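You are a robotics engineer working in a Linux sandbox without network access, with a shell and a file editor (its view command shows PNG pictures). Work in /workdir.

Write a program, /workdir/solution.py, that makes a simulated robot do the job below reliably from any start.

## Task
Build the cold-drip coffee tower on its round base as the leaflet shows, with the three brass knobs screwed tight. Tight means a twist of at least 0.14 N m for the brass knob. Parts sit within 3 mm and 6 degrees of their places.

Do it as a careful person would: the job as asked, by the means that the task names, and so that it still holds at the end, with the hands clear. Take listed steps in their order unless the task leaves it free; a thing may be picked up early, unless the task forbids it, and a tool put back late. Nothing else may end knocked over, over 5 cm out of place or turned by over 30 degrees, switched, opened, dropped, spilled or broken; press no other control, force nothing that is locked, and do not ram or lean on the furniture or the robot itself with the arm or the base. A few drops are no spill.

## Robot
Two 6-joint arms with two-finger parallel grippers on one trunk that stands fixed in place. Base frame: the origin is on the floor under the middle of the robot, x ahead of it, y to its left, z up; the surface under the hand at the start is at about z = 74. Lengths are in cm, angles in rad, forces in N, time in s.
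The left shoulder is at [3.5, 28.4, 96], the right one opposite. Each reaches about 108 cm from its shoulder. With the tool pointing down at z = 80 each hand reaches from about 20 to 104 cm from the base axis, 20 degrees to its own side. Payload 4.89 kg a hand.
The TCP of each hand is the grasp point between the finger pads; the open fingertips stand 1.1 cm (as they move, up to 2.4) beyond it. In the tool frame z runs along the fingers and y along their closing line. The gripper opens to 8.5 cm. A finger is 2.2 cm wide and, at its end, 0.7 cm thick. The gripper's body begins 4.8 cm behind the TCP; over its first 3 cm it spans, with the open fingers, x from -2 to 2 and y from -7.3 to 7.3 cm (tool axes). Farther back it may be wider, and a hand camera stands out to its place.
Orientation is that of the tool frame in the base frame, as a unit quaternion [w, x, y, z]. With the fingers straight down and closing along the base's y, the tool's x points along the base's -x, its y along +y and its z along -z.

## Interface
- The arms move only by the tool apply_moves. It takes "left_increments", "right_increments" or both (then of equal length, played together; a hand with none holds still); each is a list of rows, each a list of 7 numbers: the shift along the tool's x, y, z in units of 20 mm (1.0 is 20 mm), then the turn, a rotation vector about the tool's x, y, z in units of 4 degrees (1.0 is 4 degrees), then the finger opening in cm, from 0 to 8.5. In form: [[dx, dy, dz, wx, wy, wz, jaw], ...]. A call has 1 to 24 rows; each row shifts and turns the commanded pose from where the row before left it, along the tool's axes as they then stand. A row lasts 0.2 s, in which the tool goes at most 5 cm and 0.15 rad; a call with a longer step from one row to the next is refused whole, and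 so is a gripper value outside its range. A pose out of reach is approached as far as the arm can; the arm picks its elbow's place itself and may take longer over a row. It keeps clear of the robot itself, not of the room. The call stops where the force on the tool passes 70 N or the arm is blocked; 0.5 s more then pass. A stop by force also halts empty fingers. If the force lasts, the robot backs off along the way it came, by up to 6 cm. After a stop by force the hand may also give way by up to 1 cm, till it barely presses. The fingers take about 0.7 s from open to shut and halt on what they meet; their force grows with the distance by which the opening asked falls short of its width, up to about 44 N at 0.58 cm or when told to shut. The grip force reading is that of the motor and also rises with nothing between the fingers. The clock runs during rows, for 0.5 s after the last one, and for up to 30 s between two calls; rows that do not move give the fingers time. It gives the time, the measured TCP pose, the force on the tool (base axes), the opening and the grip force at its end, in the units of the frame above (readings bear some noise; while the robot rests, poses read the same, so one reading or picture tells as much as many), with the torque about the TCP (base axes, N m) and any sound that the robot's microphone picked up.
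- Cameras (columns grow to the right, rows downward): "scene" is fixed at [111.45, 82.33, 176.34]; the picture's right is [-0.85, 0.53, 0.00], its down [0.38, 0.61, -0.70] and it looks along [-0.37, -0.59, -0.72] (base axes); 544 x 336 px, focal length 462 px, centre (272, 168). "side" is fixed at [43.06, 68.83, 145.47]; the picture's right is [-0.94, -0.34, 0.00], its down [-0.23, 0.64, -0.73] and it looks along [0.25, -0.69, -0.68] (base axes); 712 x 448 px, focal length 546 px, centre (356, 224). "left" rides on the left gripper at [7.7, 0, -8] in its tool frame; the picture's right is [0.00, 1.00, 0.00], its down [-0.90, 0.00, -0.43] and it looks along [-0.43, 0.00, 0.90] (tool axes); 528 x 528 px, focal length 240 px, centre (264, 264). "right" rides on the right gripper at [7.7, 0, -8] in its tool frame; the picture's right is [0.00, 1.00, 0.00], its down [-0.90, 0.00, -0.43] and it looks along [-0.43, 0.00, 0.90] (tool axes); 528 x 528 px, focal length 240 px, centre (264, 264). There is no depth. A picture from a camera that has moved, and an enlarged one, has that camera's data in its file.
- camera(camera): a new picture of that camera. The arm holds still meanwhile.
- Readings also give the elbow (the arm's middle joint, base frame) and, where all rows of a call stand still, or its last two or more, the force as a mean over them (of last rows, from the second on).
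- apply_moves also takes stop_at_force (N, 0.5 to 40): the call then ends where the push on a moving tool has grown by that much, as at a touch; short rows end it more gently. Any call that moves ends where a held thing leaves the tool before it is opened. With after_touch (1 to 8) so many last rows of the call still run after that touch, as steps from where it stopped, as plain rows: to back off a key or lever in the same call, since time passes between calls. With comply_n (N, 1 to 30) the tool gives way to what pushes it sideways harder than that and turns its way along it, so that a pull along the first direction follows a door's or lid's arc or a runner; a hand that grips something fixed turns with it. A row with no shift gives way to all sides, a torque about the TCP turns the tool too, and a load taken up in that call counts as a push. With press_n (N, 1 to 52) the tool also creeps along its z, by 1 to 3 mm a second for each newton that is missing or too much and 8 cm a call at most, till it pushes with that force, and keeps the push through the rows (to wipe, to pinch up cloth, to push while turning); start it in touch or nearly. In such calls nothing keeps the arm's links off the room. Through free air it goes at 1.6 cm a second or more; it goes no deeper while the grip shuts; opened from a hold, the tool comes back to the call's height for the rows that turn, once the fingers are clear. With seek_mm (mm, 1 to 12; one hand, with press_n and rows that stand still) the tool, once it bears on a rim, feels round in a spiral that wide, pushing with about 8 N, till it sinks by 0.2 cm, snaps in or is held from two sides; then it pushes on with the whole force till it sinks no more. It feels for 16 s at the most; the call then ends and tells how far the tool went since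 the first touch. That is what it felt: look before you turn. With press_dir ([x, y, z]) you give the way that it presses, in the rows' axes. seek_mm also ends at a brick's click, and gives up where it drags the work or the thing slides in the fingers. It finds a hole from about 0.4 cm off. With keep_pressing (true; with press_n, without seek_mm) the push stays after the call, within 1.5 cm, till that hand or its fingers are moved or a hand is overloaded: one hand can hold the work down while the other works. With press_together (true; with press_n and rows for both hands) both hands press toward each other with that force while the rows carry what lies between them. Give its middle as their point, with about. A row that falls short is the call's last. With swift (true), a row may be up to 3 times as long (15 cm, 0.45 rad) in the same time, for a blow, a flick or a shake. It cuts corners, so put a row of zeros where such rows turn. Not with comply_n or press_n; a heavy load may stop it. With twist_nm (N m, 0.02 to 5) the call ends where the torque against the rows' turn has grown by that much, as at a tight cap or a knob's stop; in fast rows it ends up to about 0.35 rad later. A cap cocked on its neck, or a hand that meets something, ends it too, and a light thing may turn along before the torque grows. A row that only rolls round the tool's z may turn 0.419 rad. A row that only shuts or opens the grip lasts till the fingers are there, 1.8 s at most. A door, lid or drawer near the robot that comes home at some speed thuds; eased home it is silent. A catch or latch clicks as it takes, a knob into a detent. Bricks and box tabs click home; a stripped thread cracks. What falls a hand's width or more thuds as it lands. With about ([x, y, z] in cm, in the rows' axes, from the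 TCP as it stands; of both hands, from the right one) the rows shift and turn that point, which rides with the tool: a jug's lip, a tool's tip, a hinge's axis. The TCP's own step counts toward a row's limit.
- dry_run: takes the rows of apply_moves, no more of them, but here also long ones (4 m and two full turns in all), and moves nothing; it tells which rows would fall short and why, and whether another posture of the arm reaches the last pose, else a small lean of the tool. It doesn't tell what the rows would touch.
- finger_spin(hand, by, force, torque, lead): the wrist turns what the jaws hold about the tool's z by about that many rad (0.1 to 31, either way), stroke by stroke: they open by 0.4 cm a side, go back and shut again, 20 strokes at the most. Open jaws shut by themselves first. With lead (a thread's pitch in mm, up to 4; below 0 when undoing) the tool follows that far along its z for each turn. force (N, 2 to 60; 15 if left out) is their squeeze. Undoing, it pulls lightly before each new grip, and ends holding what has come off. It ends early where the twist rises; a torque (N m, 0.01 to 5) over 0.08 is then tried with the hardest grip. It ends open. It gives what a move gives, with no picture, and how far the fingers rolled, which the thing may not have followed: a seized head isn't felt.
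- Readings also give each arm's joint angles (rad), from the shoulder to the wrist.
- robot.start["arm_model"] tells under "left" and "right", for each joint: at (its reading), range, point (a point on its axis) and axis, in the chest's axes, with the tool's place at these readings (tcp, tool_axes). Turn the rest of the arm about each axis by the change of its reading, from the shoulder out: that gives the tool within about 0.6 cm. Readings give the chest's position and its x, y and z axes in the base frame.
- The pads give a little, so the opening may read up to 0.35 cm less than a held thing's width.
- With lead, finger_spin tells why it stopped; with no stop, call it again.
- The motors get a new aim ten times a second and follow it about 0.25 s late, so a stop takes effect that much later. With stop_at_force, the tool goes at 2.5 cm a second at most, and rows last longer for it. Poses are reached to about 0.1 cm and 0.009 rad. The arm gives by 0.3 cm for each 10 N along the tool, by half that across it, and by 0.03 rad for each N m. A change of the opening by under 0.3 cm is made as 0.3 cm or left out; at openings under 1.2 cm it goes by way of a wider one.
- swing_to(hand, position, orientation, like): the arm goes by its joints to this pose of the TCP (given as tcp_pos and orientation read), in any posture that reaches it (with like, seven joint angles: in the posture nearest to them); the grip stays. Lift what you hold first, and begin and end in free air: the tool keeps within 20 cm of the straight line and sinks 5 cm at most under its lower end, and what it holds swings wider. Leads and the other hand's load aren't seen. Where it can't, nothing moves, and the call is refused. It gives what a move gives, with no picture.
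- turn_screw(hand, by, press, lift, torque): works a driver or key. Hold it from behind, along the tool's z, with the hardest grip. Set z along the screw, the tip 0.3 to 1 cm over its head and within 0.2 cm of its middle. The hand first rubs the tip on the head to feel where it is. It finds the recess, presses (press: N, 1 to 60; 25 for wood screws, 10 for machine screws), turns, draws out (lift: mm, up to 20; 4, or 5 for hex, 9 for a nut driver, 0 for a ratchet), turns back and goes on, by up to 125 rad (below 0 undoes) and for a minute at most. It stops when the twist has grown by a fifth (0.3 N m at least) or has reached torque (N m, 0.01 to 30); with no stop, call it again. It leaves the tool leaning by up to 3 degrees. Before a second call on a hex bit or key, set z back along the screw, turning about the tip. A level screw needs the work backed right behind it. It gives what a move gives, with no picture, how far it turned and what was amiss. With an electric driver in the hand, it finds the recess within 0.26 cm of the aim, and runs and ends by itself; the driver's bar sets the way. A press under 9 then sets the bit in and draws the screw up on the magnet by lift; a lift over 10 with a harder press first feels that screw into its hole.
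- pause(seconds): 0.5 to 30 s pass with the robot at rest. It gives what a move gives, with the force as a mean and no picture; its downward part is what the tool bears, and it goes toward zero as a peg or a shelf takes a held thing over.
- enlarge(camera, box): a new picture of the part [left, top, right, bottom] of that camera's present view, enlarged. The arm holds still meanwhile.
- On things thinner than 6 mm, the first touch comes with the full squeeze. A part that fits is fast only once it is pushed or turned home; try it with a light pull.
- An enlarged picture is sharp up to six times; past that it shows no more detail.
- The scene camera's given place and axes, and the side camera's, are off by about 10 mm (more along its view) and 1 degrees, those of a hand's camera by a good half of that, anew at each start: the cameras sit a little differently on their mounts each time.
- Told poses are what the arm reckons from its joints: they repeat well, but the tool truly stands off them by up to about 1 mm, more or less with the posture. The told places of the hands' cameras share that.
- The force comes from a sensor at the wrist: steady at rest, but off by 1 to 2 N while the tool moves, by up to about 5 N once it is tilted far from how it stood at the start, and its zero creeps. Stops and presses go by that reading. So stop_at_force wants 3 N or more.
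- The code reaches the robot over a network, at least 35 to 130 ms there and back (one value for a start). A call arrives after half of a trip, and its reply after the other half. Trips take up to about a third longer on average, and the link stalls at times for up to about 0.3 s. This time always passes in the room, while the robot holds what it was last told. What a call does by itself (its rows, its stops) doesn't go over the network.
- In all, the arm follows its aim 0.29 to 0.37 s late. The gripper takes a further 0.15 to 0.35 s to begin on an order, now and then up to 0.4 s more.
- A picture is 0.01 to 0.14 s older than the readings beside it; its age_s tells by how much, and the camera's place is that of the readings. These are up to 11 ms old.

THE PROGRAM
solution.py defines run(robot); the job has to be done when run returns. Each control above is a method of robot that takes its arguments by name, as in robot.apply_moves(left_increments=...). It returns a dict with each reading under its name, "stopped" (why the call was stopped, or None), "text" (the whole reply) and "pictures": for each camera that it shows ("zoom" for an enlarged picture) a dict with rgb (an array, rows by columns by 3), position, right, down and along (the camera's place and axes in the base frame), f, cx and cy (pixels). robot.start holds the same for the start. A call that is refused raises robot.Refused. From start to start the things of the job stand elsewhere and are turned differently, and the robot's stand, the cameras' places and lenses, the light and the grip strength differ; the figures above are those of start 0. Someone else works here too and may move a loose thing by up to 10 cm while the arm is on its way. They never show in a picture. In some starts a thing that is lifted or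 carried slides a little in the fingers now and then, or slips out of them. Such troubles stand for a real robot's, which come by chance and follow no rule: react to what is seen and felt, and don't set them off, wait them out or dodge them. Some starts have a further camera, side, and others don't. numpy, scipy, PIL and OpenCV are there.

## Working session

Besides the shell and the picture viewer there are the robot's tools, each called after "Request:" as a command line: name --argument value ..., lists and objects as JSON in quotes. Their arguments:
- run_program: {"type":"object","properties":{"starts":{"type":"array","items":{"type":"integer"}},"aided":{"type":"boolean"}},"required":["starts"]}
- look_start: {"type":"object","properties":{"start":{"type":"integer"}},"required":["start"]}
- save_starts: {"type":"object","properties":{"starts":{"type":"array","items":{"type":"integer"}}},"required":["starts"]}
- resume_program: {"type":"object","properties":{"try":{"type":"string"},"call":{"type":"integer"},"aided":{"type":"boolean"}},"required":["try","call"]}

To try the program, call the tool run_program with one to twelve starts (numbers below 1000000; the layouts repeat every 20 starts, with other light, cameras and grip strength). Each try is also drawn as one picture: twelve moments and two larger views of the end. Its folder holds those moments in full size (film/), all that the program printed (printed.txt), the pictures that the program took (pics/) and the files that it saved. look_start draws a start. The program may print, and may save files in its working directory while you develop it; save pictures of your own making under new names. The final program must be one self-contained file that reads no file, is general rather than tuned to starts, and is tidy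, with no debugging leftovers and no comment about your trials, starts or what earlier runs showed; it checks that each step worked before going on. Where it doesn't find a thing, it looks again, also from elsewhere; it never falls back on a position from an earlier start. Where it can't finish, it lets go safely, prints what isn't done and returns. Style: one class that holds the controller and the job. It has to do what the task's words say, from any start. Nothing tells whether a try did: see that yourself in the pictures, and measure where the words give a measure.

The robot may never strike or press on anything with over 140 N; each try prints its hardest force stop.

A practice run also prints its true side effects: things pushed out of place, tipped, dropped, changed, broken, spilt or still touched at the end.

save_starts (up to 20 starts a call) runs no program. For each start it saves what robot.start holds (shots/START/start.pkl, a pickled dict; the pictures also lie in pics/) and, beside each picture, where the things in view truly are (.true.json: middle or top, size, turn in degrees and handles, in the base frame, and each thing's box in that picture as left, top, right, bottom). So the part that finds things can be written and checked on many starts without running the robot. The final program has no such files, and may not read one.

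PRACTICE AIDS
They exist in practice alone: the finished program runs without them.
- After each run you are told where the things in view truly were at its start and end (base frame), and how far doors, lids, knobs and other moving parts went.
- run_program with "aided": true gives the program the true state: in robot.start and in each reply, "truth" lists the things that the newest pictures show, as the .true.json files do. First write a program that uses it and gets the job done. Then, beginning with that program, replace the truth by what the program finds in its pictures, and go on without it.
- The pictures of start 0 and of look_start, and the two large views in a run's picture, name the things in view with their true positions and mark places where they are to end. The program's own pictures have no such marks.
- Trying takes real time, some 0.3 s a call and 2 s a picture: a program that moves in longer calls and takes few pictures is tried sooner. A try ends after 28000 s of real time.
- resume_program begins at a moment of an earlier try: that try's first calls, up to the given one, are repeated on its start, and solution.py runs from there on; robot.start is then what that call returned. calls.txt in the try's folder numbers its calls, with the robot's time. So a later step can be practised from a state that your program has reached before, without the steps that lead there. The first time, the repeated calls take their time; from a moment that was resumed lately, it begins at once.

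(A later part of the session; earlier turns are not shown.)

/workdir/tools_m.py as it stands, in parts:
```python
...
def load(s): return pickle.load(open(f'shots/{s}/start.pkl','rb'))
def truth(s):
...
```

```bash
cd /workdir && ls && wc -l src/*.py && cat src/10_head.py src/20_shapes.py
```

```text
dv.py
e1.py
e2.py
e3.py
e4.py
e5.py
lib0.py
meas.py
mk.sh
mont.py
pics
runs
shots
solution.py
src
start0
t_ba.py
t_cal.py
t_det.py
t_m2.py
t_ortho.py
t_v.py
tools_m.py
v
   77 src/10_head.py
  108 src/20_shapes.py
  299 src/30_vision.py
    7 src/40_hand.py
  491 total
"""Builds the cold-drip coffee tower in the order of its leaflet.

Lengths are in cm and angles in rad. A pose is a 4 x 4 matrix. A part's own frame has its
origin in the middle of its underside and its z along its axis.
"""
from itertools import permutations
from types import SimpleNamespace as Record

import cv2
import numpy as np
from scipy.spatial.transform import Rotation

X, Y, Z = np.eye(3)
HANDS = ("left", "right")
OTHER = {"left": "right", "right": "left"}


# ---------------------------------------------------------------- poses

def turn(vector):
    return Rotation.from_rotvec(vector).as_matrix()


def turn_vector(matrix):
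    return Rotation.from_matrix(matrix[:3, :3]).as_rotvec()


def pose_of(place=(0, 0, 0), axes=np.eye(3)):
    pose = np.eye(4)
    pose[:3, :3], pose[:3, 3] = axes, place
    return pose


def upright(place, yaw=0.0):
    return pose_of(place, turn(Z * yaw))


def shifted(pose, shift):
    return pose_of(pose[:3, 3] + shift, pose[:3, :3])


def inverse(pose):
    return pose_of(-pose[:3, 3] @ pose[:3, :3], pose[:3, :3].T)


def carry(pose, points):
    return np.asarray(points, float) @ pose[:3, :3].T + pose[:3, 3]


def norm(vectors):
    return np.linalg.norm(vectors, axis=-1)


def unit(vectors):
    return vectors / np.maximum(norm(vectors), 1e-9)[..., None]


def wrap(angle, period=2 * np.pi):
    return (angle + period / 2) % period - period / 2


def bearing(vector):
    return np.arctan2(vector[1], vector[0])


def radial(angles):
    angles = np.asarray(angles, float)
    return np.stack([np.cos(angles), np.sin(angles), 0 * angles], -1)


def yaw_of(pose):
    return bearing(pose[:3, 0])


def lean_of(pose):
    return np.arccos(np.clip(pose[2, 2], -1, 1))


# ---------------------------------------------------------------- the parts

SOCKET_RADIUS = 6.2     # of the circle on which the square sockets lie
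SOCKET_HALF = 0.64
EDGE_STEP = 0.2         # between the points that sample an edge


def circle_edge(radius, z):
    angles = np.linspace(0, 2 * np.pi, int(np.clip(2 * np.pi * radius / EDGE_STEP, 16, 120)), False)
    return np.hstack([radius * radial(angles) + z * Z, radial(angles + np.pi / 2)])


def straight_edge(start, end):
    count = int(np.clip(norm(end - start) / EDGE_STEP, 3, 30))
    points = start + np.linspace(0, 1, count + 2)[1:-1, None] * (end - start)
    return np.hstack([points, np.tile(unit(end - start), (count, 1))])


def square_corners(half, middle, yaw=0.0):
    return middle + half * np.sqrt(2) * radial(yaw + np.pi / 4 + np.arange(4) * np.pi / 2)


def square_edge(half, middle, yaw=0.0):
    corners = square_corners(half, middle, yaw)
    return np.vstack([straight_edge(corners[i - 1], corners[i]) for i in range(4)])


def socket_angles(count):
    return np.arange(count) * 2 * np.pi / count


def shape(rounds=(), squares=(), bores=(), circles=(), sockets=0, dome=0.0, glass=False, tint=(0, 0, 0)):
    """A part made of round and square pieces and bores, each (radius or half width, from z, to z).

    tint is how it differs from the table in brightness, redness and yellowness.
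    """
    height = max(piece[2] for piece in (*rounds, *squares))
    edges = [circle_edge(r, z) for r, *ends in rounds for z in ends]
    edges += [circle_edge(r, top) for r, _, top in bores] + [circle_edge(r, z) for r, z in circles]
    for half, bottom, top in squares:
        edges += [square_edge(half, bottom * Z), square_edge(half, top * Z)]
        edges += [straight_edge(c + bottom * Z, c + top * Z) for c in square_corners(half, 0 * Z)]
    edges += [square_edge(SOCKET_HALF, SOCKET_RADIUS * radial(a) + height * Z, a) for a in socket_angles(sockets)]
    radius = max([piece[0] for piece in rounds] + [piece[0] * np.sqrt(2) for piece in squares])
    return Record(rounds=rounds, squares=squares, bores=bores, sockets=sockets, dome=dome, glass=glass,
                  edges=np.vstack(edges), height=height + dome, radius=radius, tint=np.array(tint))


WOOD, GLASS, BRASS = (-0.6, 0.45, 0.05), (-0.05, -0.17, -0.2), (-0.3, 0.06, 0.55)
SHAPES = {
    "base": shape([(8.8, 0, 2.4)], bores=[(2.96, 2.0, 2.4)], sockets=3, tint=WOOD),
    "coaster": shape([(2.9, 0, 1.2)], tint=(0.0, 0.1, 0.08)),
    "carafe": shape([(2.85, 0, 7.3)], bores=[(2.57, 0.4, 7.3)], glass=True, tint=GLASS),
    "funnel": shape([(2.5, 0, 0.8), (2.8, 0.8, 1.8)], tint=(-0.8, -0.25, -0.5)),
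    "long post": shape(squares=[(0.6, 0, 1.1), (0.99, 1.1, 13.7), (0.6, 13.7, 14.65)], tint=WOOD),
    "middle shelf": shape([(7.95, 0, 1.4)], bores=[(2.35, 0, 1.4)], sockets=6, tint=WOOD),
    "brew cylinder": shape([(2.27, 0, 8.6), (2.85, 3.4, 4.0)], bores=[(1.97, 0.4, 8.6)], glass=True, tint=GLASS),
    "basket": shape([(1.9, 0.2, 5.6), (2.5, 5.6, 6.7)], bores=[(1.85, 5.4, 6.7)], tint=(0.2, -0.28, -0.55)),
    "shower disk": shape([(1.78, 0, 0.75), (2.5, 0.75, 1.6)], tint=(0.5, -0.2, -0.38)),
    "short post": shape([(0.3, 11.6, 13.1)], [(0.6, 0, 1.1), (0.99, 1.1, 10.6), (0.6, 10.6, 11.55)], tint=WOOD),
    "top shelf": shape([(7.95, 0, 1.4)], bores=[(2.35, 0, 1.4)], sockets=3, tint=WOOD),
    "knob": shape([(1.0, 0, 1.27)], dome=1.0, tint=BRASS),
    "flask": shape([(2.28, 0, 2.0), (2.87, 2.0, 10.0)], bores=[(2.57, 2.4, 10.0)],
                   circles=[(0.9, 4.0), (0.45, 4.0)], glass=True, tint=GLASS),
    "valve stem": shape([(0.4, 0.6, 10.6), (0.6, 10.6, 13.0)], tint=BRASS),
    "flask lid": shape([(2.5, 0, 0.8), (2.87, 0.8, 1.85)], bores=[(0.7, 0, 1.85)], tint=WOOD),
}


def depth_in(form, points):
    """How deep points, in the part's frame, lie inside it; negative outside."""
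    z, round_r, square_r = points[..., 2], norm(points[..., :2]), np.abs(points[..., :2]).max(-1)
    depth = np.full(z.shape, -np.inf)
    for pieces, r in ((form.rounds, round_r), (form.squares, square_r)):
        for size, bottom, top in pieces:
            depth = np.maximum(depth, np.minimum(size - r, np.minimum(z - bottom, top - z)))
    if form.dome:
        depth = np.maximum(depth, form.dome - norm(points - (form.height - form.dome) * Z))
    for size, bottom, _ in form.bores:
        depth = np.minimum(depth, np.maximum(round_r - size, bottom - z if bottom else -np.inf))
    return depth


def outline(form, eye):
    """The edges (points and directions) that an eye sees of a part, all in the part's frame."""
    edges = [form.edges]
    for radius, bottom, top in form.rounds:
        if norm(eye[:2]) > 1.1 * radius:
            for side in radius * radial(bearing(eye) + np.array([-1, 1]) * np.arccos(radius / norm(eye[:2]))):
                edges.append(straight_edge(side + bottom * Z, side + top * Z))
    if form.dome:
        middle = (form.height - form.dome) * Z
        sight = unit(eye - middle)
        across = unit(np.cross(Z, sight))
        axes = np.array([across, np.cross(sight, across), sight])
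        arc = circle_edge(form.dome, 0)
        arc = arc[arc[:, 1] > 0]
        edges.append(np.hstack([arc[:, :3] @ axes + middle, arc[:, 3:] @ axes]))
    edges = np.vstack(edges)
    if not form.glass:
        edges = edges[depth_in(form, sight_lines(edges[:, :3], eye)).max(1) < 0.01]
    return edges[:, :3], edges[:, 3:]


def sight_lines(points, eye):
    return points[:, None] + np.geomspace(0.06, 18, 30)[:, None] * unit(eye - points)[:, None]
```

```bash
cd /workdir && cat src/30_vision.py src/40_hand.py
```

```text
# ---------------------------------------------------------------- seeing

CAMERA_PLACE = np.array([7.7, 0.0, -8.0])   # in the tool's frame
CAMERA_PITCH = 0.445                        # between its line of sight and the tool's z
PICTURE_SIZE = 528
FAINT = 0.08                                # the step in a picture that counts as half an edge


def colour_planes(rgb):
    """Brightness, redness and yellowness, on log scales so that shade leaves the last two alone."""
    r, g, b = np.moveaxis(np.log(cv2.GaussianBlur(rgb.astype(np.float32), (0, 0), 0.8) + 12), -1, 0)
    return np.dstack([(r + g + b) / 3, r - g, g - b])


def project(view, points):
    local = carry(inverse(view.pose), points)
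    return view.middle + view.f * local[..., :2] / np.maximum(local[..., 2:], 1e-3)


def sample(view, points):
    """The colours at which a view shows points, and which of them lie in the picture."""
    pixels = (project(view, points) - 0.5).astype(np.float32)
    flat = pixels.reshape(len(pixels), -1, 2)
    colours = cv2.remap(view.image, flat, None, cv2.INTER_LINEAR, borderMode=cv2.BORDER_REPLICATE)
    return colours.reshape(*pixels.shape[:-1], 3), ((pixels > 1) & (pixels < PICTURE_SIZE - 2)).all(-1)


def behind_fingers(view, points):
    """Which points the camera's own gripper hides."""
    to_tool = inverse(view.tool)
    eye, local = carry(to_tool, view.pose[:3, 3]), carry(to_tool, points)
    hidden = np.zeros(local.shape[:-1], bool)
    for x in (2.0, 1.2, 0.4, -0.4, -1.2):
        share = (eye[0] - x) / np.maximum(eye[0] - local[..., 0], 1e-6)
        y, z = (np.abs(eye[1] + share * (local[..., 1] - eye[1])), eye[2] + share * (local[..., 2] - eye[2]))
        tip = tip_length(view.gap)
        pad = (x < 1.5) & (z < tip + 0.1) & (y > view.gap / 2 - 0.05) & (y < view.gap / 2 + 1.6)
        links = (z < tip - 3.2) & ((y > view.gap / 2 - 0.1 + 0.7 * np.minimum(z - tip + 4.5, 0)) | (z < -4.3))
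        hidden |= (share < 1) & (pad | links)
    return hidden


def seen_edges(view, form, pose, screens=()):
    """The edge points of a part that a view shows, with their directions along and across the edge."""
    eye = view.pose[:3, 3]
    points, along = outline(form, carry(inverse(pose), eye))
    points, along = carry(pose, points), along @ pose[:3, :3].T
    across = np.cross(unit(points - eye), along)
    keep = (norm(across) > 0.2) & ~behind_fingers(view, points)
    for screen in screens:
        if not screen.form.glass and norm(screen.pose[:3, 3] - pose[:3, 3]) < 30:
            keep &= depth_in(screen.form, carry(inverse(screen.pose), sight_lines(points, eye))).max(1) < 0.03
    return points[keep], along[keep], unit(across[keep])


def find_edges(view, points, along, across, reach):
    """For each model point, the offset of the best edge across it within reach, and its strength (0 to 1)."""
    pixel = norm(points - view.pose[:3, 3]).mean() / view.f
    reach = max(reach, 1.5 * pixel)
    step = max(0.6 * pixel, reach / 16)
    count = int(np.ceil(reach / step))
    offsets = np.arange(-count - 3, count + 4) * step
    line = points[:, None] + offsets[:, None] * across[:, None]
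    colours, inside = zip(*(sample(view, line + s * along[:, None]) for s in (-0.07, 0.0, 0.07)))
    profile = np.mean(colours, 0) * (1.0, 1.4, 1.4)
    steps = norm(profile[:, 4:] - profile[:, :-4])
    before, here, after = steps[:, :-2], steps[:, 1:-1], steps[:, 2:]
    strength = here ** 2 / (here ** 2 + FAINT ** 2) * ((here >= before) & (here > after))
    merit = np.sqrt(here) * strength * np.exp(-2 * (offsets[3:-3] / reach) ** 2)
    best = (np.arange(len(points)), merit.argmax(1))
    fine = 0.5 * (after - before)[best] / np.maximum((2 * here - before - after)[best], 1e-6)
    return offsets[3:-3][best[1]] + step * np.clip(fine, -0.5, 0.5), strength[best] * inside[1].all(1), inside[1].all(1)


def edge_equations(view, form, pose, reach, screens=()):
    """One view's evidence on a part's pose: edge points, directions across, offsets and weights."""
    points, along, across = seen_edges(view, form, pose, screens)
    if len(points):
        offset, strength, inside = find_edges(view, points, along, across, reach)
        return points[inside], across[inside], offset[inside], strength[inside]
    return points, across, np.zeros(0), np.zeros(0)


def robust_step(rows, offsets, weights, scale, prior, drift):
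    """Least squares that discounts outliers; drift is how far the unknowns have left their priors."""
    step = np.zeros(rows.shape[1])
    stiffness = 1 / np.square(prior)
    for width in (2.0, 1.2, 0.8, 0.8):
        w = weights / (1 + ((offsets - rows @ step) / (width * scale)) ** 2) ** 2 / (9 * scale ** 2)
        step = np.linalg.solve((rows.T * w) @ rows + np.diag(stiffness), (rows.T * w) @ offsets - stiffness * drift)
    return step


def nudged(pose, step, frame):
    """A pose after a shift and a turn, both given in the axes and about the origin of a frame."""
    return frame @ pose_of(step[:3], turn(step[3:6])) @ inverse(frame) @ pose


def fit(views, form, pose, prior, reaches=(0.6, 0.4, 0.25, 0.15, 0.1, 0.1), frame=None, screens=()):
    """Fits a part's pose to the edges in views; returns it with the share of its edges that were found.

    prior holds how far it may be off in shift and turn, along the axes of frame.
    """
    drift, quality = np.zeros(6), 0.0
    for reach in reaches:
        about = pose_of(carry(pose, form.height / 2 * Z)) if frame is None else frame
        found = [edge_equations(view, form, pose, reach, screens) for view in views]
        points, across, offsets, weights = (np.concatenate(column) for column in zip(*found))
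        if len(points) < 12:
            return pose, 0.0
        rows = np.hstack([across @ about[:3, :3], np.cross(points - about[:3, 3], across) @ about[:3, :3]])
        step = robust_step(rows, offsets, weights, 0.4 * reach, np.asarray(prior), drift)
        pose, drift = nudged(pose, step, about), drift + step
        quality = np.mean(weights * (np.abs(offsets - rows @ step) < 0.07))
    return pose, quality


def fit_mount(views, sightings):
    """Finds how a hand's camera sits on its mount, and the base's pose with it.

    sightings holds the base's pose as each view alone puts it.
    """
    form, mount, base, drift = SHAPES["base"], np.eye(4), sightings[0], np.zeros(12)
    in_camera = [inverse(view.pose) @ pose for view, pose in zip(views, sightings)]
    prior = np.array([2, 2, 0.3, 1e-3, 1e-3, 0.2] + [0.5] * 3 + [0.015] * 3)
    for stage, reach in enumerate((1.5, 0.6, 0.3, 0.2, 0.15, 0.1, 0.1, 0.1)):
        rows, offsets, weights = [], [], []
        for view, sighting in zip(views, in_camera):
            view.pose = view.told @ mount
            pose = view.pose @ sighting if stage < 2 else base
            points, across, offset, weight = edge_equations(view, form, pose, 0.1 if stage < 2 else reach)
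            axes, arm = view.pose[:3, :3], points - view.pose[:3, 3]
            rows.append(np.hstack([across, np.cross(points - base[:3, 3], across),
                                   -across @ axes, -np.cross(arm, across) @ axes]))
            offsets.append(offset + np.sum(across * (points - carry(base @ inverse(pose), points)), 1))
            weights.append(weight)
        rows, offsets, weights = np.vstack(rows), np.concatenate(offsets), np.concatenate(weights)
        step = robust_step(rows, offsets, weights, 0.4 * reach, prior, drift)
        base, mount = nudged(base, step, pose_of(base[:3, 3])), mount @ pose_of(step[6:9], turn(step[9:]))
        drift += step
    return mount, base, np.mean(weights * (np.abs(offsets - rows @ step) < 0.07))


# ---------------------------------------------------------------- finding

CELL = 0.25
ON_TABLE = (1, 1, 1e-3, 1e-4, 1e-4, 1e-4)       # priors for fit
TURNED_ON_TABLE = (1, 1, 1e-3, 1e-4, 1e-4, 0.2)
PROPPED = (1, 1, 1, 0.15, 0.15, 0.2)


def table_tint(views):
    """The colour of the table top in a camera's views: that of most of their tan pixels."""
    pixels = np.vstack([view.image[::4, ::4].reshape(-1, 3) for view in views])
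    return np.median(pixels[(pixels[:, 2] > 0.22) & (pixels[:, 1] < 0.45)], 0)


def level_grid(middle, half_sizes):
    xs, ys = (np.arange(m - h, m + h, CELL) for m, h in zip(middle, half_sizes))
    return np.dstack(np.broadcast_arrays(xs[:, None], ys[None], 0.0))


def plan_view(view, grid, z):
    """A view redrawn on a level plane, less the table's colour, and where it shows that plane."""
    colours, inside = sample(view, grid + z * Z)
    inside[inside] = ~behind_fingers(view, grid[inside] + z * Z)
    return colours - view.table.astype(np.float32), inside.astype(np.float32)


def ring_kernel(inner, outer):
    size = int(outer / CELL) + 2
    a, b = np.mgrid[-size:size + 1, -size:size + 1] * CELL
    r = np.hypot(a, b)
    kernel = np.clip((outer - r) / CELL + 0.5, 0, 1) * np.clip((r - inner) / CELL + 0.5 + (inner <= 0), 0, 1)
    return (kernel / kernel.sum()).astype(np.float32), np.arctan2(b, a)


def ring_mean(image, inner, outer):
    return cv2.filter2D(image, -1, ring_kernel(inner, outer)[0], borderType=cv2.BORDER_CONSTANT)


def roundness(colours, inside, radius, slack):
    """How well the edges of a plan view follow a circle about each of its cells."""
    da, db = (cv2.Sobel(colours, -1, *order, scale=0.25) * np.float32((1.0, 1.4, 1.4)) for order in ((0, 1), (1, 0)))
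    aa, bb, ab = (da * da).sum(2), (db * db).sum(2), (da * db).sum(2)
    gain = inside / (aa + bb + np.float32(FAINT ** 2))
    kernel, angle = ring_kernel(radius - slack, radius + slack)
    return sum(cv2.filter2D(field * gain, -1, (kernel * wave).astype(np.float32), borderType=cv2.BORDER_CONSTANT)
               for field, wave in ((aa - bb, np.cos(2 * angle)), (2 * ab, np.sin(2 * angle))))


def face_of(form):
    """The ring (inner radius, outer radius, z) on which a standing part shows its own colour."""
    if form.glass:
        return 1.0, 0.8 * form.rounds[0][0], form.height / 2
    if form.dome:
        return 0.0, 0.8 * form.radius, form.height - form.dome
    return max([bore[0] + 0.1 for bore in form.bores], default=0.0), form.radius - 0.15, form.height


def likeness(form, colour):
    """How much a colour, taken relative to the table's, is that of a part (0 to 1)."""
    size = norm(form.tint[1:])
    along = colour[..., 1:] @ form.tint[1:] / size
    aside = colour[..., 1:] @ np.array([-form.tint[2], form.tint[1]]) / size
    miss = ((colour[..., 0] - form.tint[0]) / 0.6) ** 2 + ((along - size) / (0.03 + 0.45 * size)) ** 2
    return np.exp(-0.5 * (miss + (aside / (0.05 + 0.25 * size)) ** 2))


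def peaks(score, grid, count, apart):
    score, places = score.copy(), []
    for _ in range(count):
        cell = np.unravel_index(score.argmax(), score.shape)
        if score[cell] <= 0.02:
            break
        places.append(grid[cell])
        score[norm(grid - grid[cell]) < apart] = 0
    return places


def likely_places(views, form, grid, foot, count):
    """Where a round part may stand with its foot at a height, the likeliest place first."""
    inner, outer, face_z = face_of(form)
    radius, _, rim_z = max(form.rounds, key=lambda piece: piece[2])
    total, seen = 0.0, 0.0
    for view in views:
        colours, inside = plan_view(view, grid, foot + rim_z)
        if inside.any():
            edge = roundness(colours, inside, radius, 0.12 + 0.03 * radius)
            share = ring_mean(inside, 0, radius + 0.3)
            if face_z != rim_z:
                colours, inside = plan_view(view, grid, foot + face_z)
            tint = ring_mean(colours * inside[..., None], inner, outer) / (ring_mean(inside, inner, outer)[..., None] + 1e-3)
            total = total + share ** 2 * np.maximum(edge, 0) * (0.15 + likeness(form, tint))
            seen = seen + share ** 3
    return peaks(total / (seen + 0.4), grid, count, min(form.radius, 3.0)) if np.ndim(total) else []


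def showing(views, form, pose):
    """The views that show most of a part."""
    points = carry(pose, form.edges[::7, :3])
    return [v for v in views if np.mean(sample(v, points[None])[1] & ~behind_fingers(v, points)) > 0.7]


def colour_match(views, form, pose):
    inner, outer, z = face_of(form)
    points = carry(pose, np.linspace(inner, outer, 6)[1:-1, None, None] * radial(socket_angles(24)) + z * Z)
    matches = []
    for view in views:
        colours, inside = sample(view, points)
        inside &= ~behind_fingers(view, points)
        if inside.any():
            matches.append(likeness(form, np.median(colours[inside], 0) - view.table))
    return np.mean(matches) if matches else 0.0


def socket_yaw(views, form, pose):
    """The yaw at which the sockets of the base or a shelf fall on dark spots, and how dark the palest is."""
    angles = socket_angles(180)
    radii = SOCKET_RADIUS + np.linspace(-0.35, 0.35, 5)
    points = carry(pose, radii[:, None, None] * radial(angles) + form.height * Z)
    dark = []
    for view in views:
        colours, inside = sample(view, points)
        bright = colours[..., 0].mean(0)
        around = np.minimum(np.roll(bright, 6), np.roll(bright, -6))
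        dark.append(np.where(inside.all(0), around - bright, np.nan))
    dark = np.nansum(dark, 0) / np.maximum(np.isfinite(dark).sum(0), 1)
    dark = np.mean([np.roll(dark, k) for k in (-1, 0, 1)], 0).reshape(form.sockets, -1)
    best = np.minimum(dark, 0.5).mean(0).argmax()
    return angles[best], np.sort(dark[:, best])[form.sockets // 3]


def examine(views, name, pose):
    """Fits a part to where it roughly lies on the table; returns its pose and the trust in that (0 to 1)."""
    form = SHAPES[name]
    views = showing(views, form, pose)
    if not views:
        return pose, 0.0
    if not form.sockets:
        pose, quality = fit(views, form, pose, ON_TABLE, (0.4, 0.25, 0.15, 0.1))
        return pose, quality * np.sqrt(colour_match(views, form, pose))
    plain = shape(form.rounds, bores=form.bores)
    prior = (1, 1, 0.3, 1e-3, 1e-3, 0.2) if name == "base" else PROPPED
    pose, _ = fit(views, plain, pose, prior, (1.0, 0.8, 0.6, 0.4))
    pose = pose @ upright(0 * Z, socket_yaw(views, form, pose)[0])
    pose, quality = fit(views, form, pose, prior)
    six_holes = socket_yaw(views, SHAPES["middle shelf"], pose @ upright((form.height - 1.4) * Z))[1] > 0.15
    return pose, quality * (1.0 if six_holes == (form.sockets == 6) else 0.4)


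def sightings_of(views, name, grid, table, count=5):
    """The places in a grid where a round part may be, as (trust, pose), the best first."""
    foot = table + (1.2 if "shelf" in name else 0.0)
    found = [examine(views, name, upright(place + foot * Z))[::-1]
             for place in likely_places(views, SHAPES[name], grid, foot, count)]
    return sorted(found, key=lambda sighting: -sighting[0])


# ---------------------------------------------------------------- the hand

def tip_length(gap):
    """How far the fingertips stand beyond the TCP at an opening."""
    return np.sqrt(5.75 ** 2 - (gap / 2 - 0.55) ** 2) - 3.3
```

```bash
cd /workdir && cat dv.py t_det.py lib0.py e5.py mk.sh tools_m.py
```

```text
import glob,pickle,time
from PIL import Image
exec(''.join(open(f).read() for f in sorted(glob.glob('/workdir/src/*.py')) if int(f.split('/')[-1][:2])<50))
def mkview(h,r,pic,mount=np.eye(4)):
    q=r[h+'_orientation']; tool=pose_of(r[h+'_tcp_pos'],Rotation.from_quat([*q[1:],q[0]]).as_matrix())
    told=pose_of(pic['position'],Rotation.from_matrix(np.array([pic['right'],pic['down'],pic['along']]).T).as_matrix())
    return Record(hand=h,image=colour_planes(pic['rgb']),rgb=pic['rgb'],told=told,pose=told@mount,f=pic['f'],middle=np.array([pic['cx'],pic['cy']]),tool=tool,gap=min(8.5,r[h+'_finger_gap']))
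def draw(view,items,scale=1,screens=()):
    a=view.rgb if hasattr(view,'rgb') else (np.clip(np.exp(view.image[...,:1])-12,0,255).repeat(3,2)).astype(np.uint8)
    a=cv2.resize(a,None,fx=scale,fy=scale,interpolation=cv2.INTER_CUBIC)
    for form,pose in items:
        P,_,_=seen_edges(view,form,pose,screens)
        for u,v in project(view,P)*scale:
            if 0<=u<a.shape[1] and 0<=v<a.shape[0]: a[int(v):int(v)+1+(scale>1),int(u):int(u)+1+(scale>1)]=(0,255,0)
    return a
def grid(ims,n,path='/workdir/v/a.png',w=None):
    ims=[cv2.resize(i,(w,w),interpolation=cv2.INTER_AREA) if w else i for i in ims]
    while len(ims)%n: ims.append(ims[0]*0)
    Image.fromarray(np.vstack([np.hstack(ims[i:i+n]) for i in range(0,len(ims),n)])).save(path)
np.set_printoptions(precision=2,suppress=True,linewidth=170)
TN={'tower base':'base','cork coaster':'coaster','drip carafe':'carafe','funnel lid':'funnel','coffee basket':'basket','water flask':'flask'}
def tposes(T):
    o={}
    for x in T:
        n=TN.get(x['name'],x['name'])
        if n in SHAPES: o.setdefault(n,[]).append(upright(np.array(x['centre'])-SHAPES[n].height/2*Z,np.radians(x['yaw']+90)))
    return o
from dv import *
import sys
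out={}
G=level_grid((72,-5),(36,72))
for f in sorted(glob.glob('runs/00[89]_*/sv.pkl')):
    T,sv,cal=pickle.load(open(f,'rb')); TP=tposes(T); out[f]={}
    S=[mkview(*c) for c in sv]
    tt={h:table_tint([v for v in S if v.hand==h]) for h in HANDS}
    for v in S: v.table=tt[v.hand]
    t=time.time(); msg=''
    for h in HANDS:
        c=sightings_of([v for v in S if v.hand==h],'base',G,74,3); B=c[0][1]
        V=[mkview(*c) for c in cal if c[0]==h]; si=[]
        for v in V:
            v.table=tt[h]; tr,p=sightings_of([v],'base',level_grid(B[:2,3],(13,13)),74,1)[0]
            si.append(upright([*p[:2,3],p[2,3]],yaw_of(B)+wrap(yaw_of(p)-yaw_of(B),2*np.pi/3)))
        m,base,q=fit_mount(V,si); out[f][h]=m
        msg+=' %s %s e%s q%.2f'%(h[0],np.array([x[0] for x in c]),base[:3,3]-TP['base'][0][:3,3],q)
    print(f[9:17],msg,'%.1fs'%(time.time()-t))
pickle.dump(out,open('v/mounts.pkl','wb'))
import numpy as np, cv2
from scipy.spatial.transform import Rotation as Rot
from PIL import Image
DOWN=np.array([[-1.,0,0],[0,1,0],[0,0,-1]])
def Rz(a): return Rot.from_euler('z',a,degrees=True).as_matrix()
def Ry(a): return Rot.from_euler('y',a,degrees=True).as_matrix()
def Rx(a): return Rot.from_euler('x',a,degrees=True).as_matrix()
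def q2R(q): return Rot.from_quat([q[1],q[2],q[3],q[0]]).as_matrix()
def R2q(R):
    q=Rot.from_matrix(R).as_quat(); return [q[3],q[0],q[1],q[2]]
class C:
    def __init__(s,robot):
        s.r=robot; s.last=robot.start
        s.jaw={h:8.5 for h in('left','right')}
    def pose(s,h): return np.array(s.last[h+'_tcp_pos']), q2R(s.last[h+'_orientation'])
    def rows(s,p0,R0,p1,R1,jaw,step=4.0,ang=0.14):
        rv=Rot.from_matrix(R0.T@R1).as_rotvec()
        n=int(max(1,np.ceil(np.linalg.norm(p1-p0)/step),np.ceil(np.linalg.norm(rv)/ang)))
        out=[];R=R0
        for i in range(n):
            d=R.T@(p1-p0)/n
            out.append([*(d/2),*(np.degrees(rv/n)/4),jaw]); R=R@Rot.from_rotvec(rv/n).as_matrix()
        return [[float(v) for v in r] for r in out]
    def move(s,h,p,R=None,jaw=None,step=4.0,ang=0.14,**kw):
        p0,R0=s.pose(h)
        if R is None:R=R0
        if jaw is not None: s.jaw[h]=jaw
        rows=s.rows(p0,R0,np.array(p,float),R,s.jaw[h],step,ang)
        for i in range(0,len(rows),24):
            s.last=s.r.apply_moves(**{h+'_increments':rows[i:i+24]},**kw)
            if s.last['stopped']: break
        return s.last
    def grip(s,h,jaw):
        s.jaw[h]=jaw
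        s.last=s.r.apply_moves(**{h+'_increments':[[0,0,0,0,0,0,jaw]]}); return s.last
    def cam(s,h): return s.r.camera(camera=h)['pictures'][h]
    def zoom(s,h,pic,P,half):
        u,v=proj(pic,P)
        return s.r.enlarge(camera=h,box=[int(max(0,u-half)),int(max(0,v-half)),int(min(528,u+half)),int(min(528,v+half))])['pictures']['zoom']
    def look_from(s,h,target,dist,yaw=0,elev=90):
        a=Rz(yaw)@np.array([np.cos(np.radians(elev)),0,-np.sin(np.radians(elev))])
        R=Rz(yaw)@Ry(-(64.5-elev))@DOWN
        cam=np.array(target)-a*dist
        return cam-R@np.array([7.7,0,-8]),R
def proj(pic,P):
    d=np.asarray(P,float)-pic['position']
    z=d@pic['along']
    return np.stack([pic['cx']+pic['f']*(d@pic['right'])/z, pic['cy']+pic['f']*(d@pic['down'])/z],-1)
def back(pic,uv,z):
    uv=np.asarray(uv,float)
    d=pic['along']+((uv[...,0:1]-pic['cx'])*pic['right']+(uv[...,1:2]-pic['cy'])*pic['down'])/pic['f']
    return pic['position']+d*((z-pic['position'][2])/d[...,2:3])
class C2(C):
    def __init__(s,robot):
        C.__init__(s,robot); s.cmd={h:s.pose(h) for h in('left','right')}
    def move(s,h,p,R=None,jaw=None,step=4.0,ang=0.14,tail=0,**kw):
        p0,R0=s.cmd[h]
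        if R is None:R=R0
        if jaw is not None: s.jaw[h]=jaw
        p=np.array(p,float)
        rows=s.rows(p0,R0,p,R,s.jaw[h],step,ang)+[[0,0,0,0,0,0,s.jaw[h]]]*tail
        for i in range(0,len(rows),24):
            s.last=s.r.apply_moves(**{h+'_increments':rows[i:i+24]},**kw)
            if s.last['stopped']: break
        s.cmd[h]=(p,R) if not s.last['stopped'] else s.pose(h)
        return s.last
    def err(s,h,p,R):
        q,Q=s.pose(h); return np.round((q-p)*10,1), np.round(Rot.from_matrix(Q@R.T).as_rotvec()*1000)
import pickle
def reach(h,p,R):
    A=np.array([6,42 if h=='left' else -42,96.]); side=-13.3 if h=='left' else 13.3
    W=p-24.2*R[:,2]-A; d=np.hypot(*W[:2])
    az=np.arctan2(W[1],W[0])-np.arcsin(side/d)
    a=np.array([-np.sin(az),np.cos(az),0]); l=np.cross(R[:,2],a); l/=np.linalg.norm(l)
    return 81.7-np.linalg.norm(W-side*a-10*l)
def run(robot):
    c=C2(robot)
    y0=(robot.start['left_tcp_pos'][1]+robot.start['right_tcp_pos'][1])/2
    B=np.array([x for x in robot.start['truth'] if x['name']=='tower base'][0]['centre'])+[0,0,1.2]
    R=Ry(-8)@DOWN
    sv=[];cal=[]
    c.move('left',[60,y0+30,116],R)
    for h,dy in (('right',-48),('left',30),('right',-29),('left',10),('left',None),('right',-10)):
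        if dy is None: c.move('left',[55,y0+38,116],R); continue
        c.move(h,[60,y0+dy,116],R,tail=1)
        sv.append((h,c.last,robot.enlarge(camera=h,box=[110,0,418,308])['pictures']['zoom']))
    for h,o,sg in (('right','left',-1),('left','right',1)):
        c.move(o,[50,y0-38*sg,116],DOWN)
        az=np.degrees(np.arctan2(B[1]-42*sg,B[0]-6))
        for yaw,el,d in [(-75,64,32),(0,45,36),(75,64,32),(0,76,32),(0,62,46)]:
            while True:
                p,R=c.look_from(h,B,d,az+yaw,el)
                if reach(h,p,R)>1.5: break
                el-=3; d+=0.5
            c.move(h,p,R,tail=1)
            half=int(240*10/d)+4
            cal.append((h,c.last,robot.enlarge(camera=h,box=[264-half,264-half,264+half,264+half])['pictures']['zoom']))
            e=c.err(h,p,R)
            if abs(e[0]).max()>1.2 or abs(e[1]).max()>5: print(h,yaw,el,e,c.last['stopped'])
    pickle.dump((robot.start['truth'],sv,cal),open('sv.pkl','wb'))
#!/bin/bash
cat lib0.py $1 > solution.py
import pickle, json, numpy as np
from PIL import Image, ImageDraw
def load(s): return pickle.load(open(f'shots/{s}/start.pkl','rb'))
def truth(s):
    out=[]
    for c in ['scene','side','left','right']:
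        try: t=json.load(open(f'shots/{s}/pics/000_{c}.true.json'))['things']
        except Exception: continue
        for x in t:
            if not any(x['name']==o['name'] and x['centre']==o['centre'] for o in out): out.append(x)
    return out
```

View /workdir/start0/pics/000_scene.png

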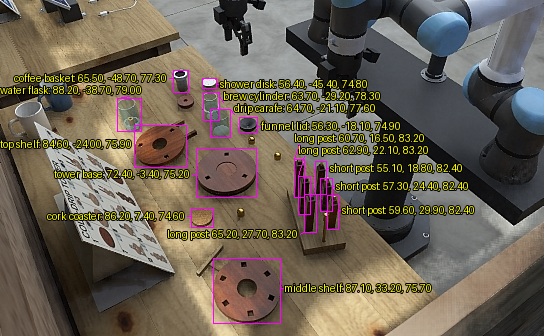

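View /workdir/start0/pics/000_side.png

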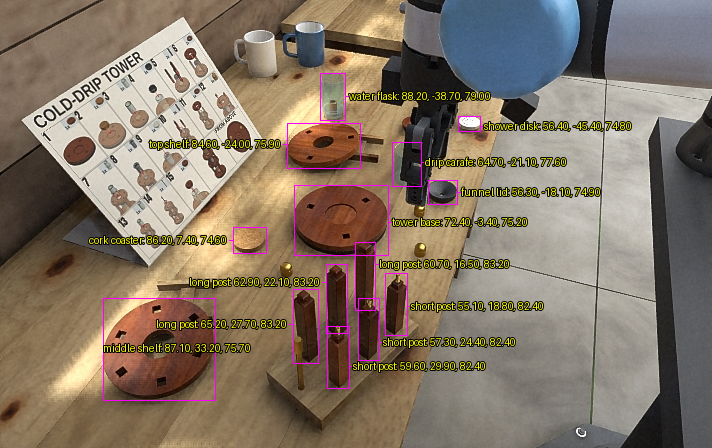

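```bash
cd /workdir && ls v runs && python3 -c "
from tools_m import *
for x in truth(0): print(x)
s=load(0); print(s.keys()); print(s['arm_model'])
"
```

```text
runs:
002_start0
003_start0
004_start0
005_start0
006_start0
007_start0
008_start0
008_start105
008_start126
008_start147
008_start21
008_start42
008_start63
008_start84
009_start105
009_start126
009_start147
009_start168
009_start189
009_start21
009_start210
009_start231
009_start252
009_start42
009_start63
009_start84

v:
a.png
b.png
mounts.pkl
scenes0.png
scenes1.png
truths.txt
{'name': 'tower base', 'centre': [72.4, -3.4, 75.2], 'size': [17.6, 17.6, 2.4], 'yaw': -90.0, 'tilt': 0, 'foot_top_z': [74.0, 76.4], 'box': [196, 148, 256, 197]}
{'name': 'long post', 'centre': [65.2, 27.7, 83.2], 'size': [2.0, 2.0, 14.7], 'yaw': -112.0, 'tilt': 0, 'foot_top_z': [75.9, 90.6], 'box': [304, 194, 316, 232]}
{'name': 'long post', 'centre': [62.9, 22.1, 83.2], 'size': [2.0, 2.0, 14.7], 'yaw': -112.0, 'tilt': 0, 'foot_top_z': [75.9, 90.6], 'box': [298, 176, 310, 214]}
{'name': 'long post', 'centre': [60.7, 16.5, 83.2], 'size': [2.0, 2.0, 14.7], 'yaw': -112.0, 'tilt': 0, 'foot_top_z': [75.9, 90.6], 'box': [294, 159, 304, 197]}
{'name': 'short post', 'centre': [59.6, 29.9, 82.4], 'size': [2.0, 2.0, 13.1], 'yaw': -112.0, 'tilt': 0, 'foot_top_z': [75.9, 89.0], 'box': [327, 195, 338, 229]}
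{'name': 'short post', 'centre': [57.3, 24.4, 82.4], 'size': [2.0, 2.0, 13.1], 'yaw': -112.0, 'tilt': 0, 'foot_top_z': [75.9, 89.0], 'box': [320, 178, 332, 211]}
{'name': 'short post', 'centre': [55.1, 18.8, 82.4], 'size': [2.0, 2.0, 13.1], 'yaw': -112.0, 'tilt': 0, 'foot_top_z': [75.9, 89.0], 'box': [315, 161, 326, 194]}
{'name': 'middle shelf', 'centre': [87.1, 33.2, 75.7], 'size': [15.9, 15.9, 1.4], 'yaw': 97.0, 'tilt': 7, 'foot_top_z': [73.8, 77.6], 'box': [213, 258, 280, 323]}
{'name': 'top shelf', 'centre': [84.6, -24.0, 75.9], 'size': [15.9, 15.9, 1.4], 'yaw': -5.0, 'tilt': 9, 'foot_top_z': [73.8, 78.1], 'box': [134, 125, 186, 167]}
{'name': 'cork coaster', 'centre': [86.2, 7.4, 74.6], 'size': [5.8, 5.8, 1.2], 'yaw': 102.0, 'tilt': 0, 'foot_top_z': [74.0, 75.2], 'box': [191, 208, 213, 227]}
{'name': 'drip carafe', 'centre': [64.7, -21.1, 77.6], 'size': [5.8, 5.8, 7.3], 'yaw': 172.0, 'tilt': 0, 'foot_top_z': [74.0, 81.3], 'box': [210, 109, 230, 137]}
{'name': 'funnel lid', 'centre': [56.3, -18.1, 74.9], 'size': [5.6, 5.6, 1.8], 'yaw': 104.0, 'tilt': 0, 'foot_top_z': [74.0, 75.8], 'box': [239, 117, 257, 132]}
{'name': 'brew cylinder', 'centre': [63.7, -29.2, 78.3], 'size': [5.6, 5.6, 8.6], 'yaw': 171.0, 'tilt': 0, 'foot_top_z': [74.0, 82.6], 'box': [203, 92, 219, 120]}
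{'name': 'coffee basket', 'centre': [65.5, -48.7, 77.3], 'size': [4.8, 4.8, 6.7], 'yaw': 64.0, 'tilt': 0, 'foot_top_z': [74.0, 80.7], 'box': [173, 70, 188, 92]}
{'name': 'shower disk', 'centre': [56.4, -45.4, 74.8], 'size': [5.0, 5.0, 1.6], 'yaw': 114.0, 'tilt': 0, 'foot_top_z': [74.0, 75.6], 'box': [202, 78, 216, 88]}
{'name': 'water flask', 'centre': [88.2, -38.7, 79.0], 'size': [5.7, 5.7, 10.0], 'yaw': 33.0, 'tilt': 0, 'foot_top_z': [74.0, 84.0], 'box': [117, 98, 141, 131]}
dict_keys(['stopped', 'text', 't', 'left_tcp_pos', 'left_orientation', 'left_ft_force', 'left_moment', 'left_finger_gap', 'left_finger_force', 'left_joint angles', 'left_elbow', 'right_tcp_pos', 'right_orientation', 'right_ft_force', 'right_moment', 'right_finger_gap', 'right_finger_force', 'right_joint angles', 'right_elbow', 'chest position', 'chest axes', 'pictures', 'arm_model'])
{'left': {'at': [0.1857, 0.02723, 0.0, 1.70885, 1.7359, 1.57027, 0.1857], 'range': [[-2.96706, 2.96706], [-1.65806, 1.95477], [0.0, 0.0], [0.03491, 2.86234], [-1.15192, 4.76475], [-2.96706, 2.96706], [-3.05433, 3.05433]], 'point': [[6.0, 42.0, 0.0], [3.45, 28.44, 0.0], [3.45, 28.44, 0.0], [7.01, 41.1, 42.48], [45.01, 33.96, 36.03], [42.67, 21.48, 36.03], [52.49, 19.63, 26.03]], 'axis': [[0.0, 0.0, -1.0], [0.1846, 0.9828, 0.0], [0.0, 0.0, 0.0], [0.1846, 0.9828, 0.0], [-0.1846, -0.9828, 0.0], [0.9828, -0.1846, -0.0003], [0.0004, 0.0005, 1.0]], 'slides': [False, False, False, False, False, False, False], 'tcp': [52.49, 19.62, 11.82], 'tool_axes': [[-1.0, 0.0, 0.0004], [0.0, 1.0, -0.0005], [-0.0004, -0.0005, -1.0]]}, 'right': {'at': [0.1398, 0.12671, 0.0, 1.71007, 1.83644, 1.5708, 0.13998], 'range': [[-2.96706, 2.96706], [-1.65806, 1.95477], [0.0, 0.0], [0.03491, 2.86234], [-1.15192, 4.76475], [-2.96706, 2.96706], [-3.05433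, 3.05433]], 'point': [[6.0, -42.0, 0.0], [4.08, -28.33, 0.0], [4.08, -28.33, 0.0], [11.22, -40.56, 42.16], [48.68, -35.29, 31.85], [46.91, -22.71, 31.85], [56.8, -21.32, 21.84]], 'axis': [[0.0, 0.0, 1.0], [-0.1393, 0.9903, 0.0], [0.0, 0.0, 0.0], [-0.1393, 0.9903, 0.0], [0.1393, -0.9903, 0.0], [-0.9903, -0.1393, 0.0005], [-0.0005, -0.0001, -1.0]], 'slides': [False, False, False, False, False, False, False], 'tcp': [56.8, -21.32, 7.64], 'tool_axes': [[-1.0, 0.0003, 0.0005], [0.0003, 1.0, -0.0001], [-0.0005, -0.0001, -1.0]]}}
```

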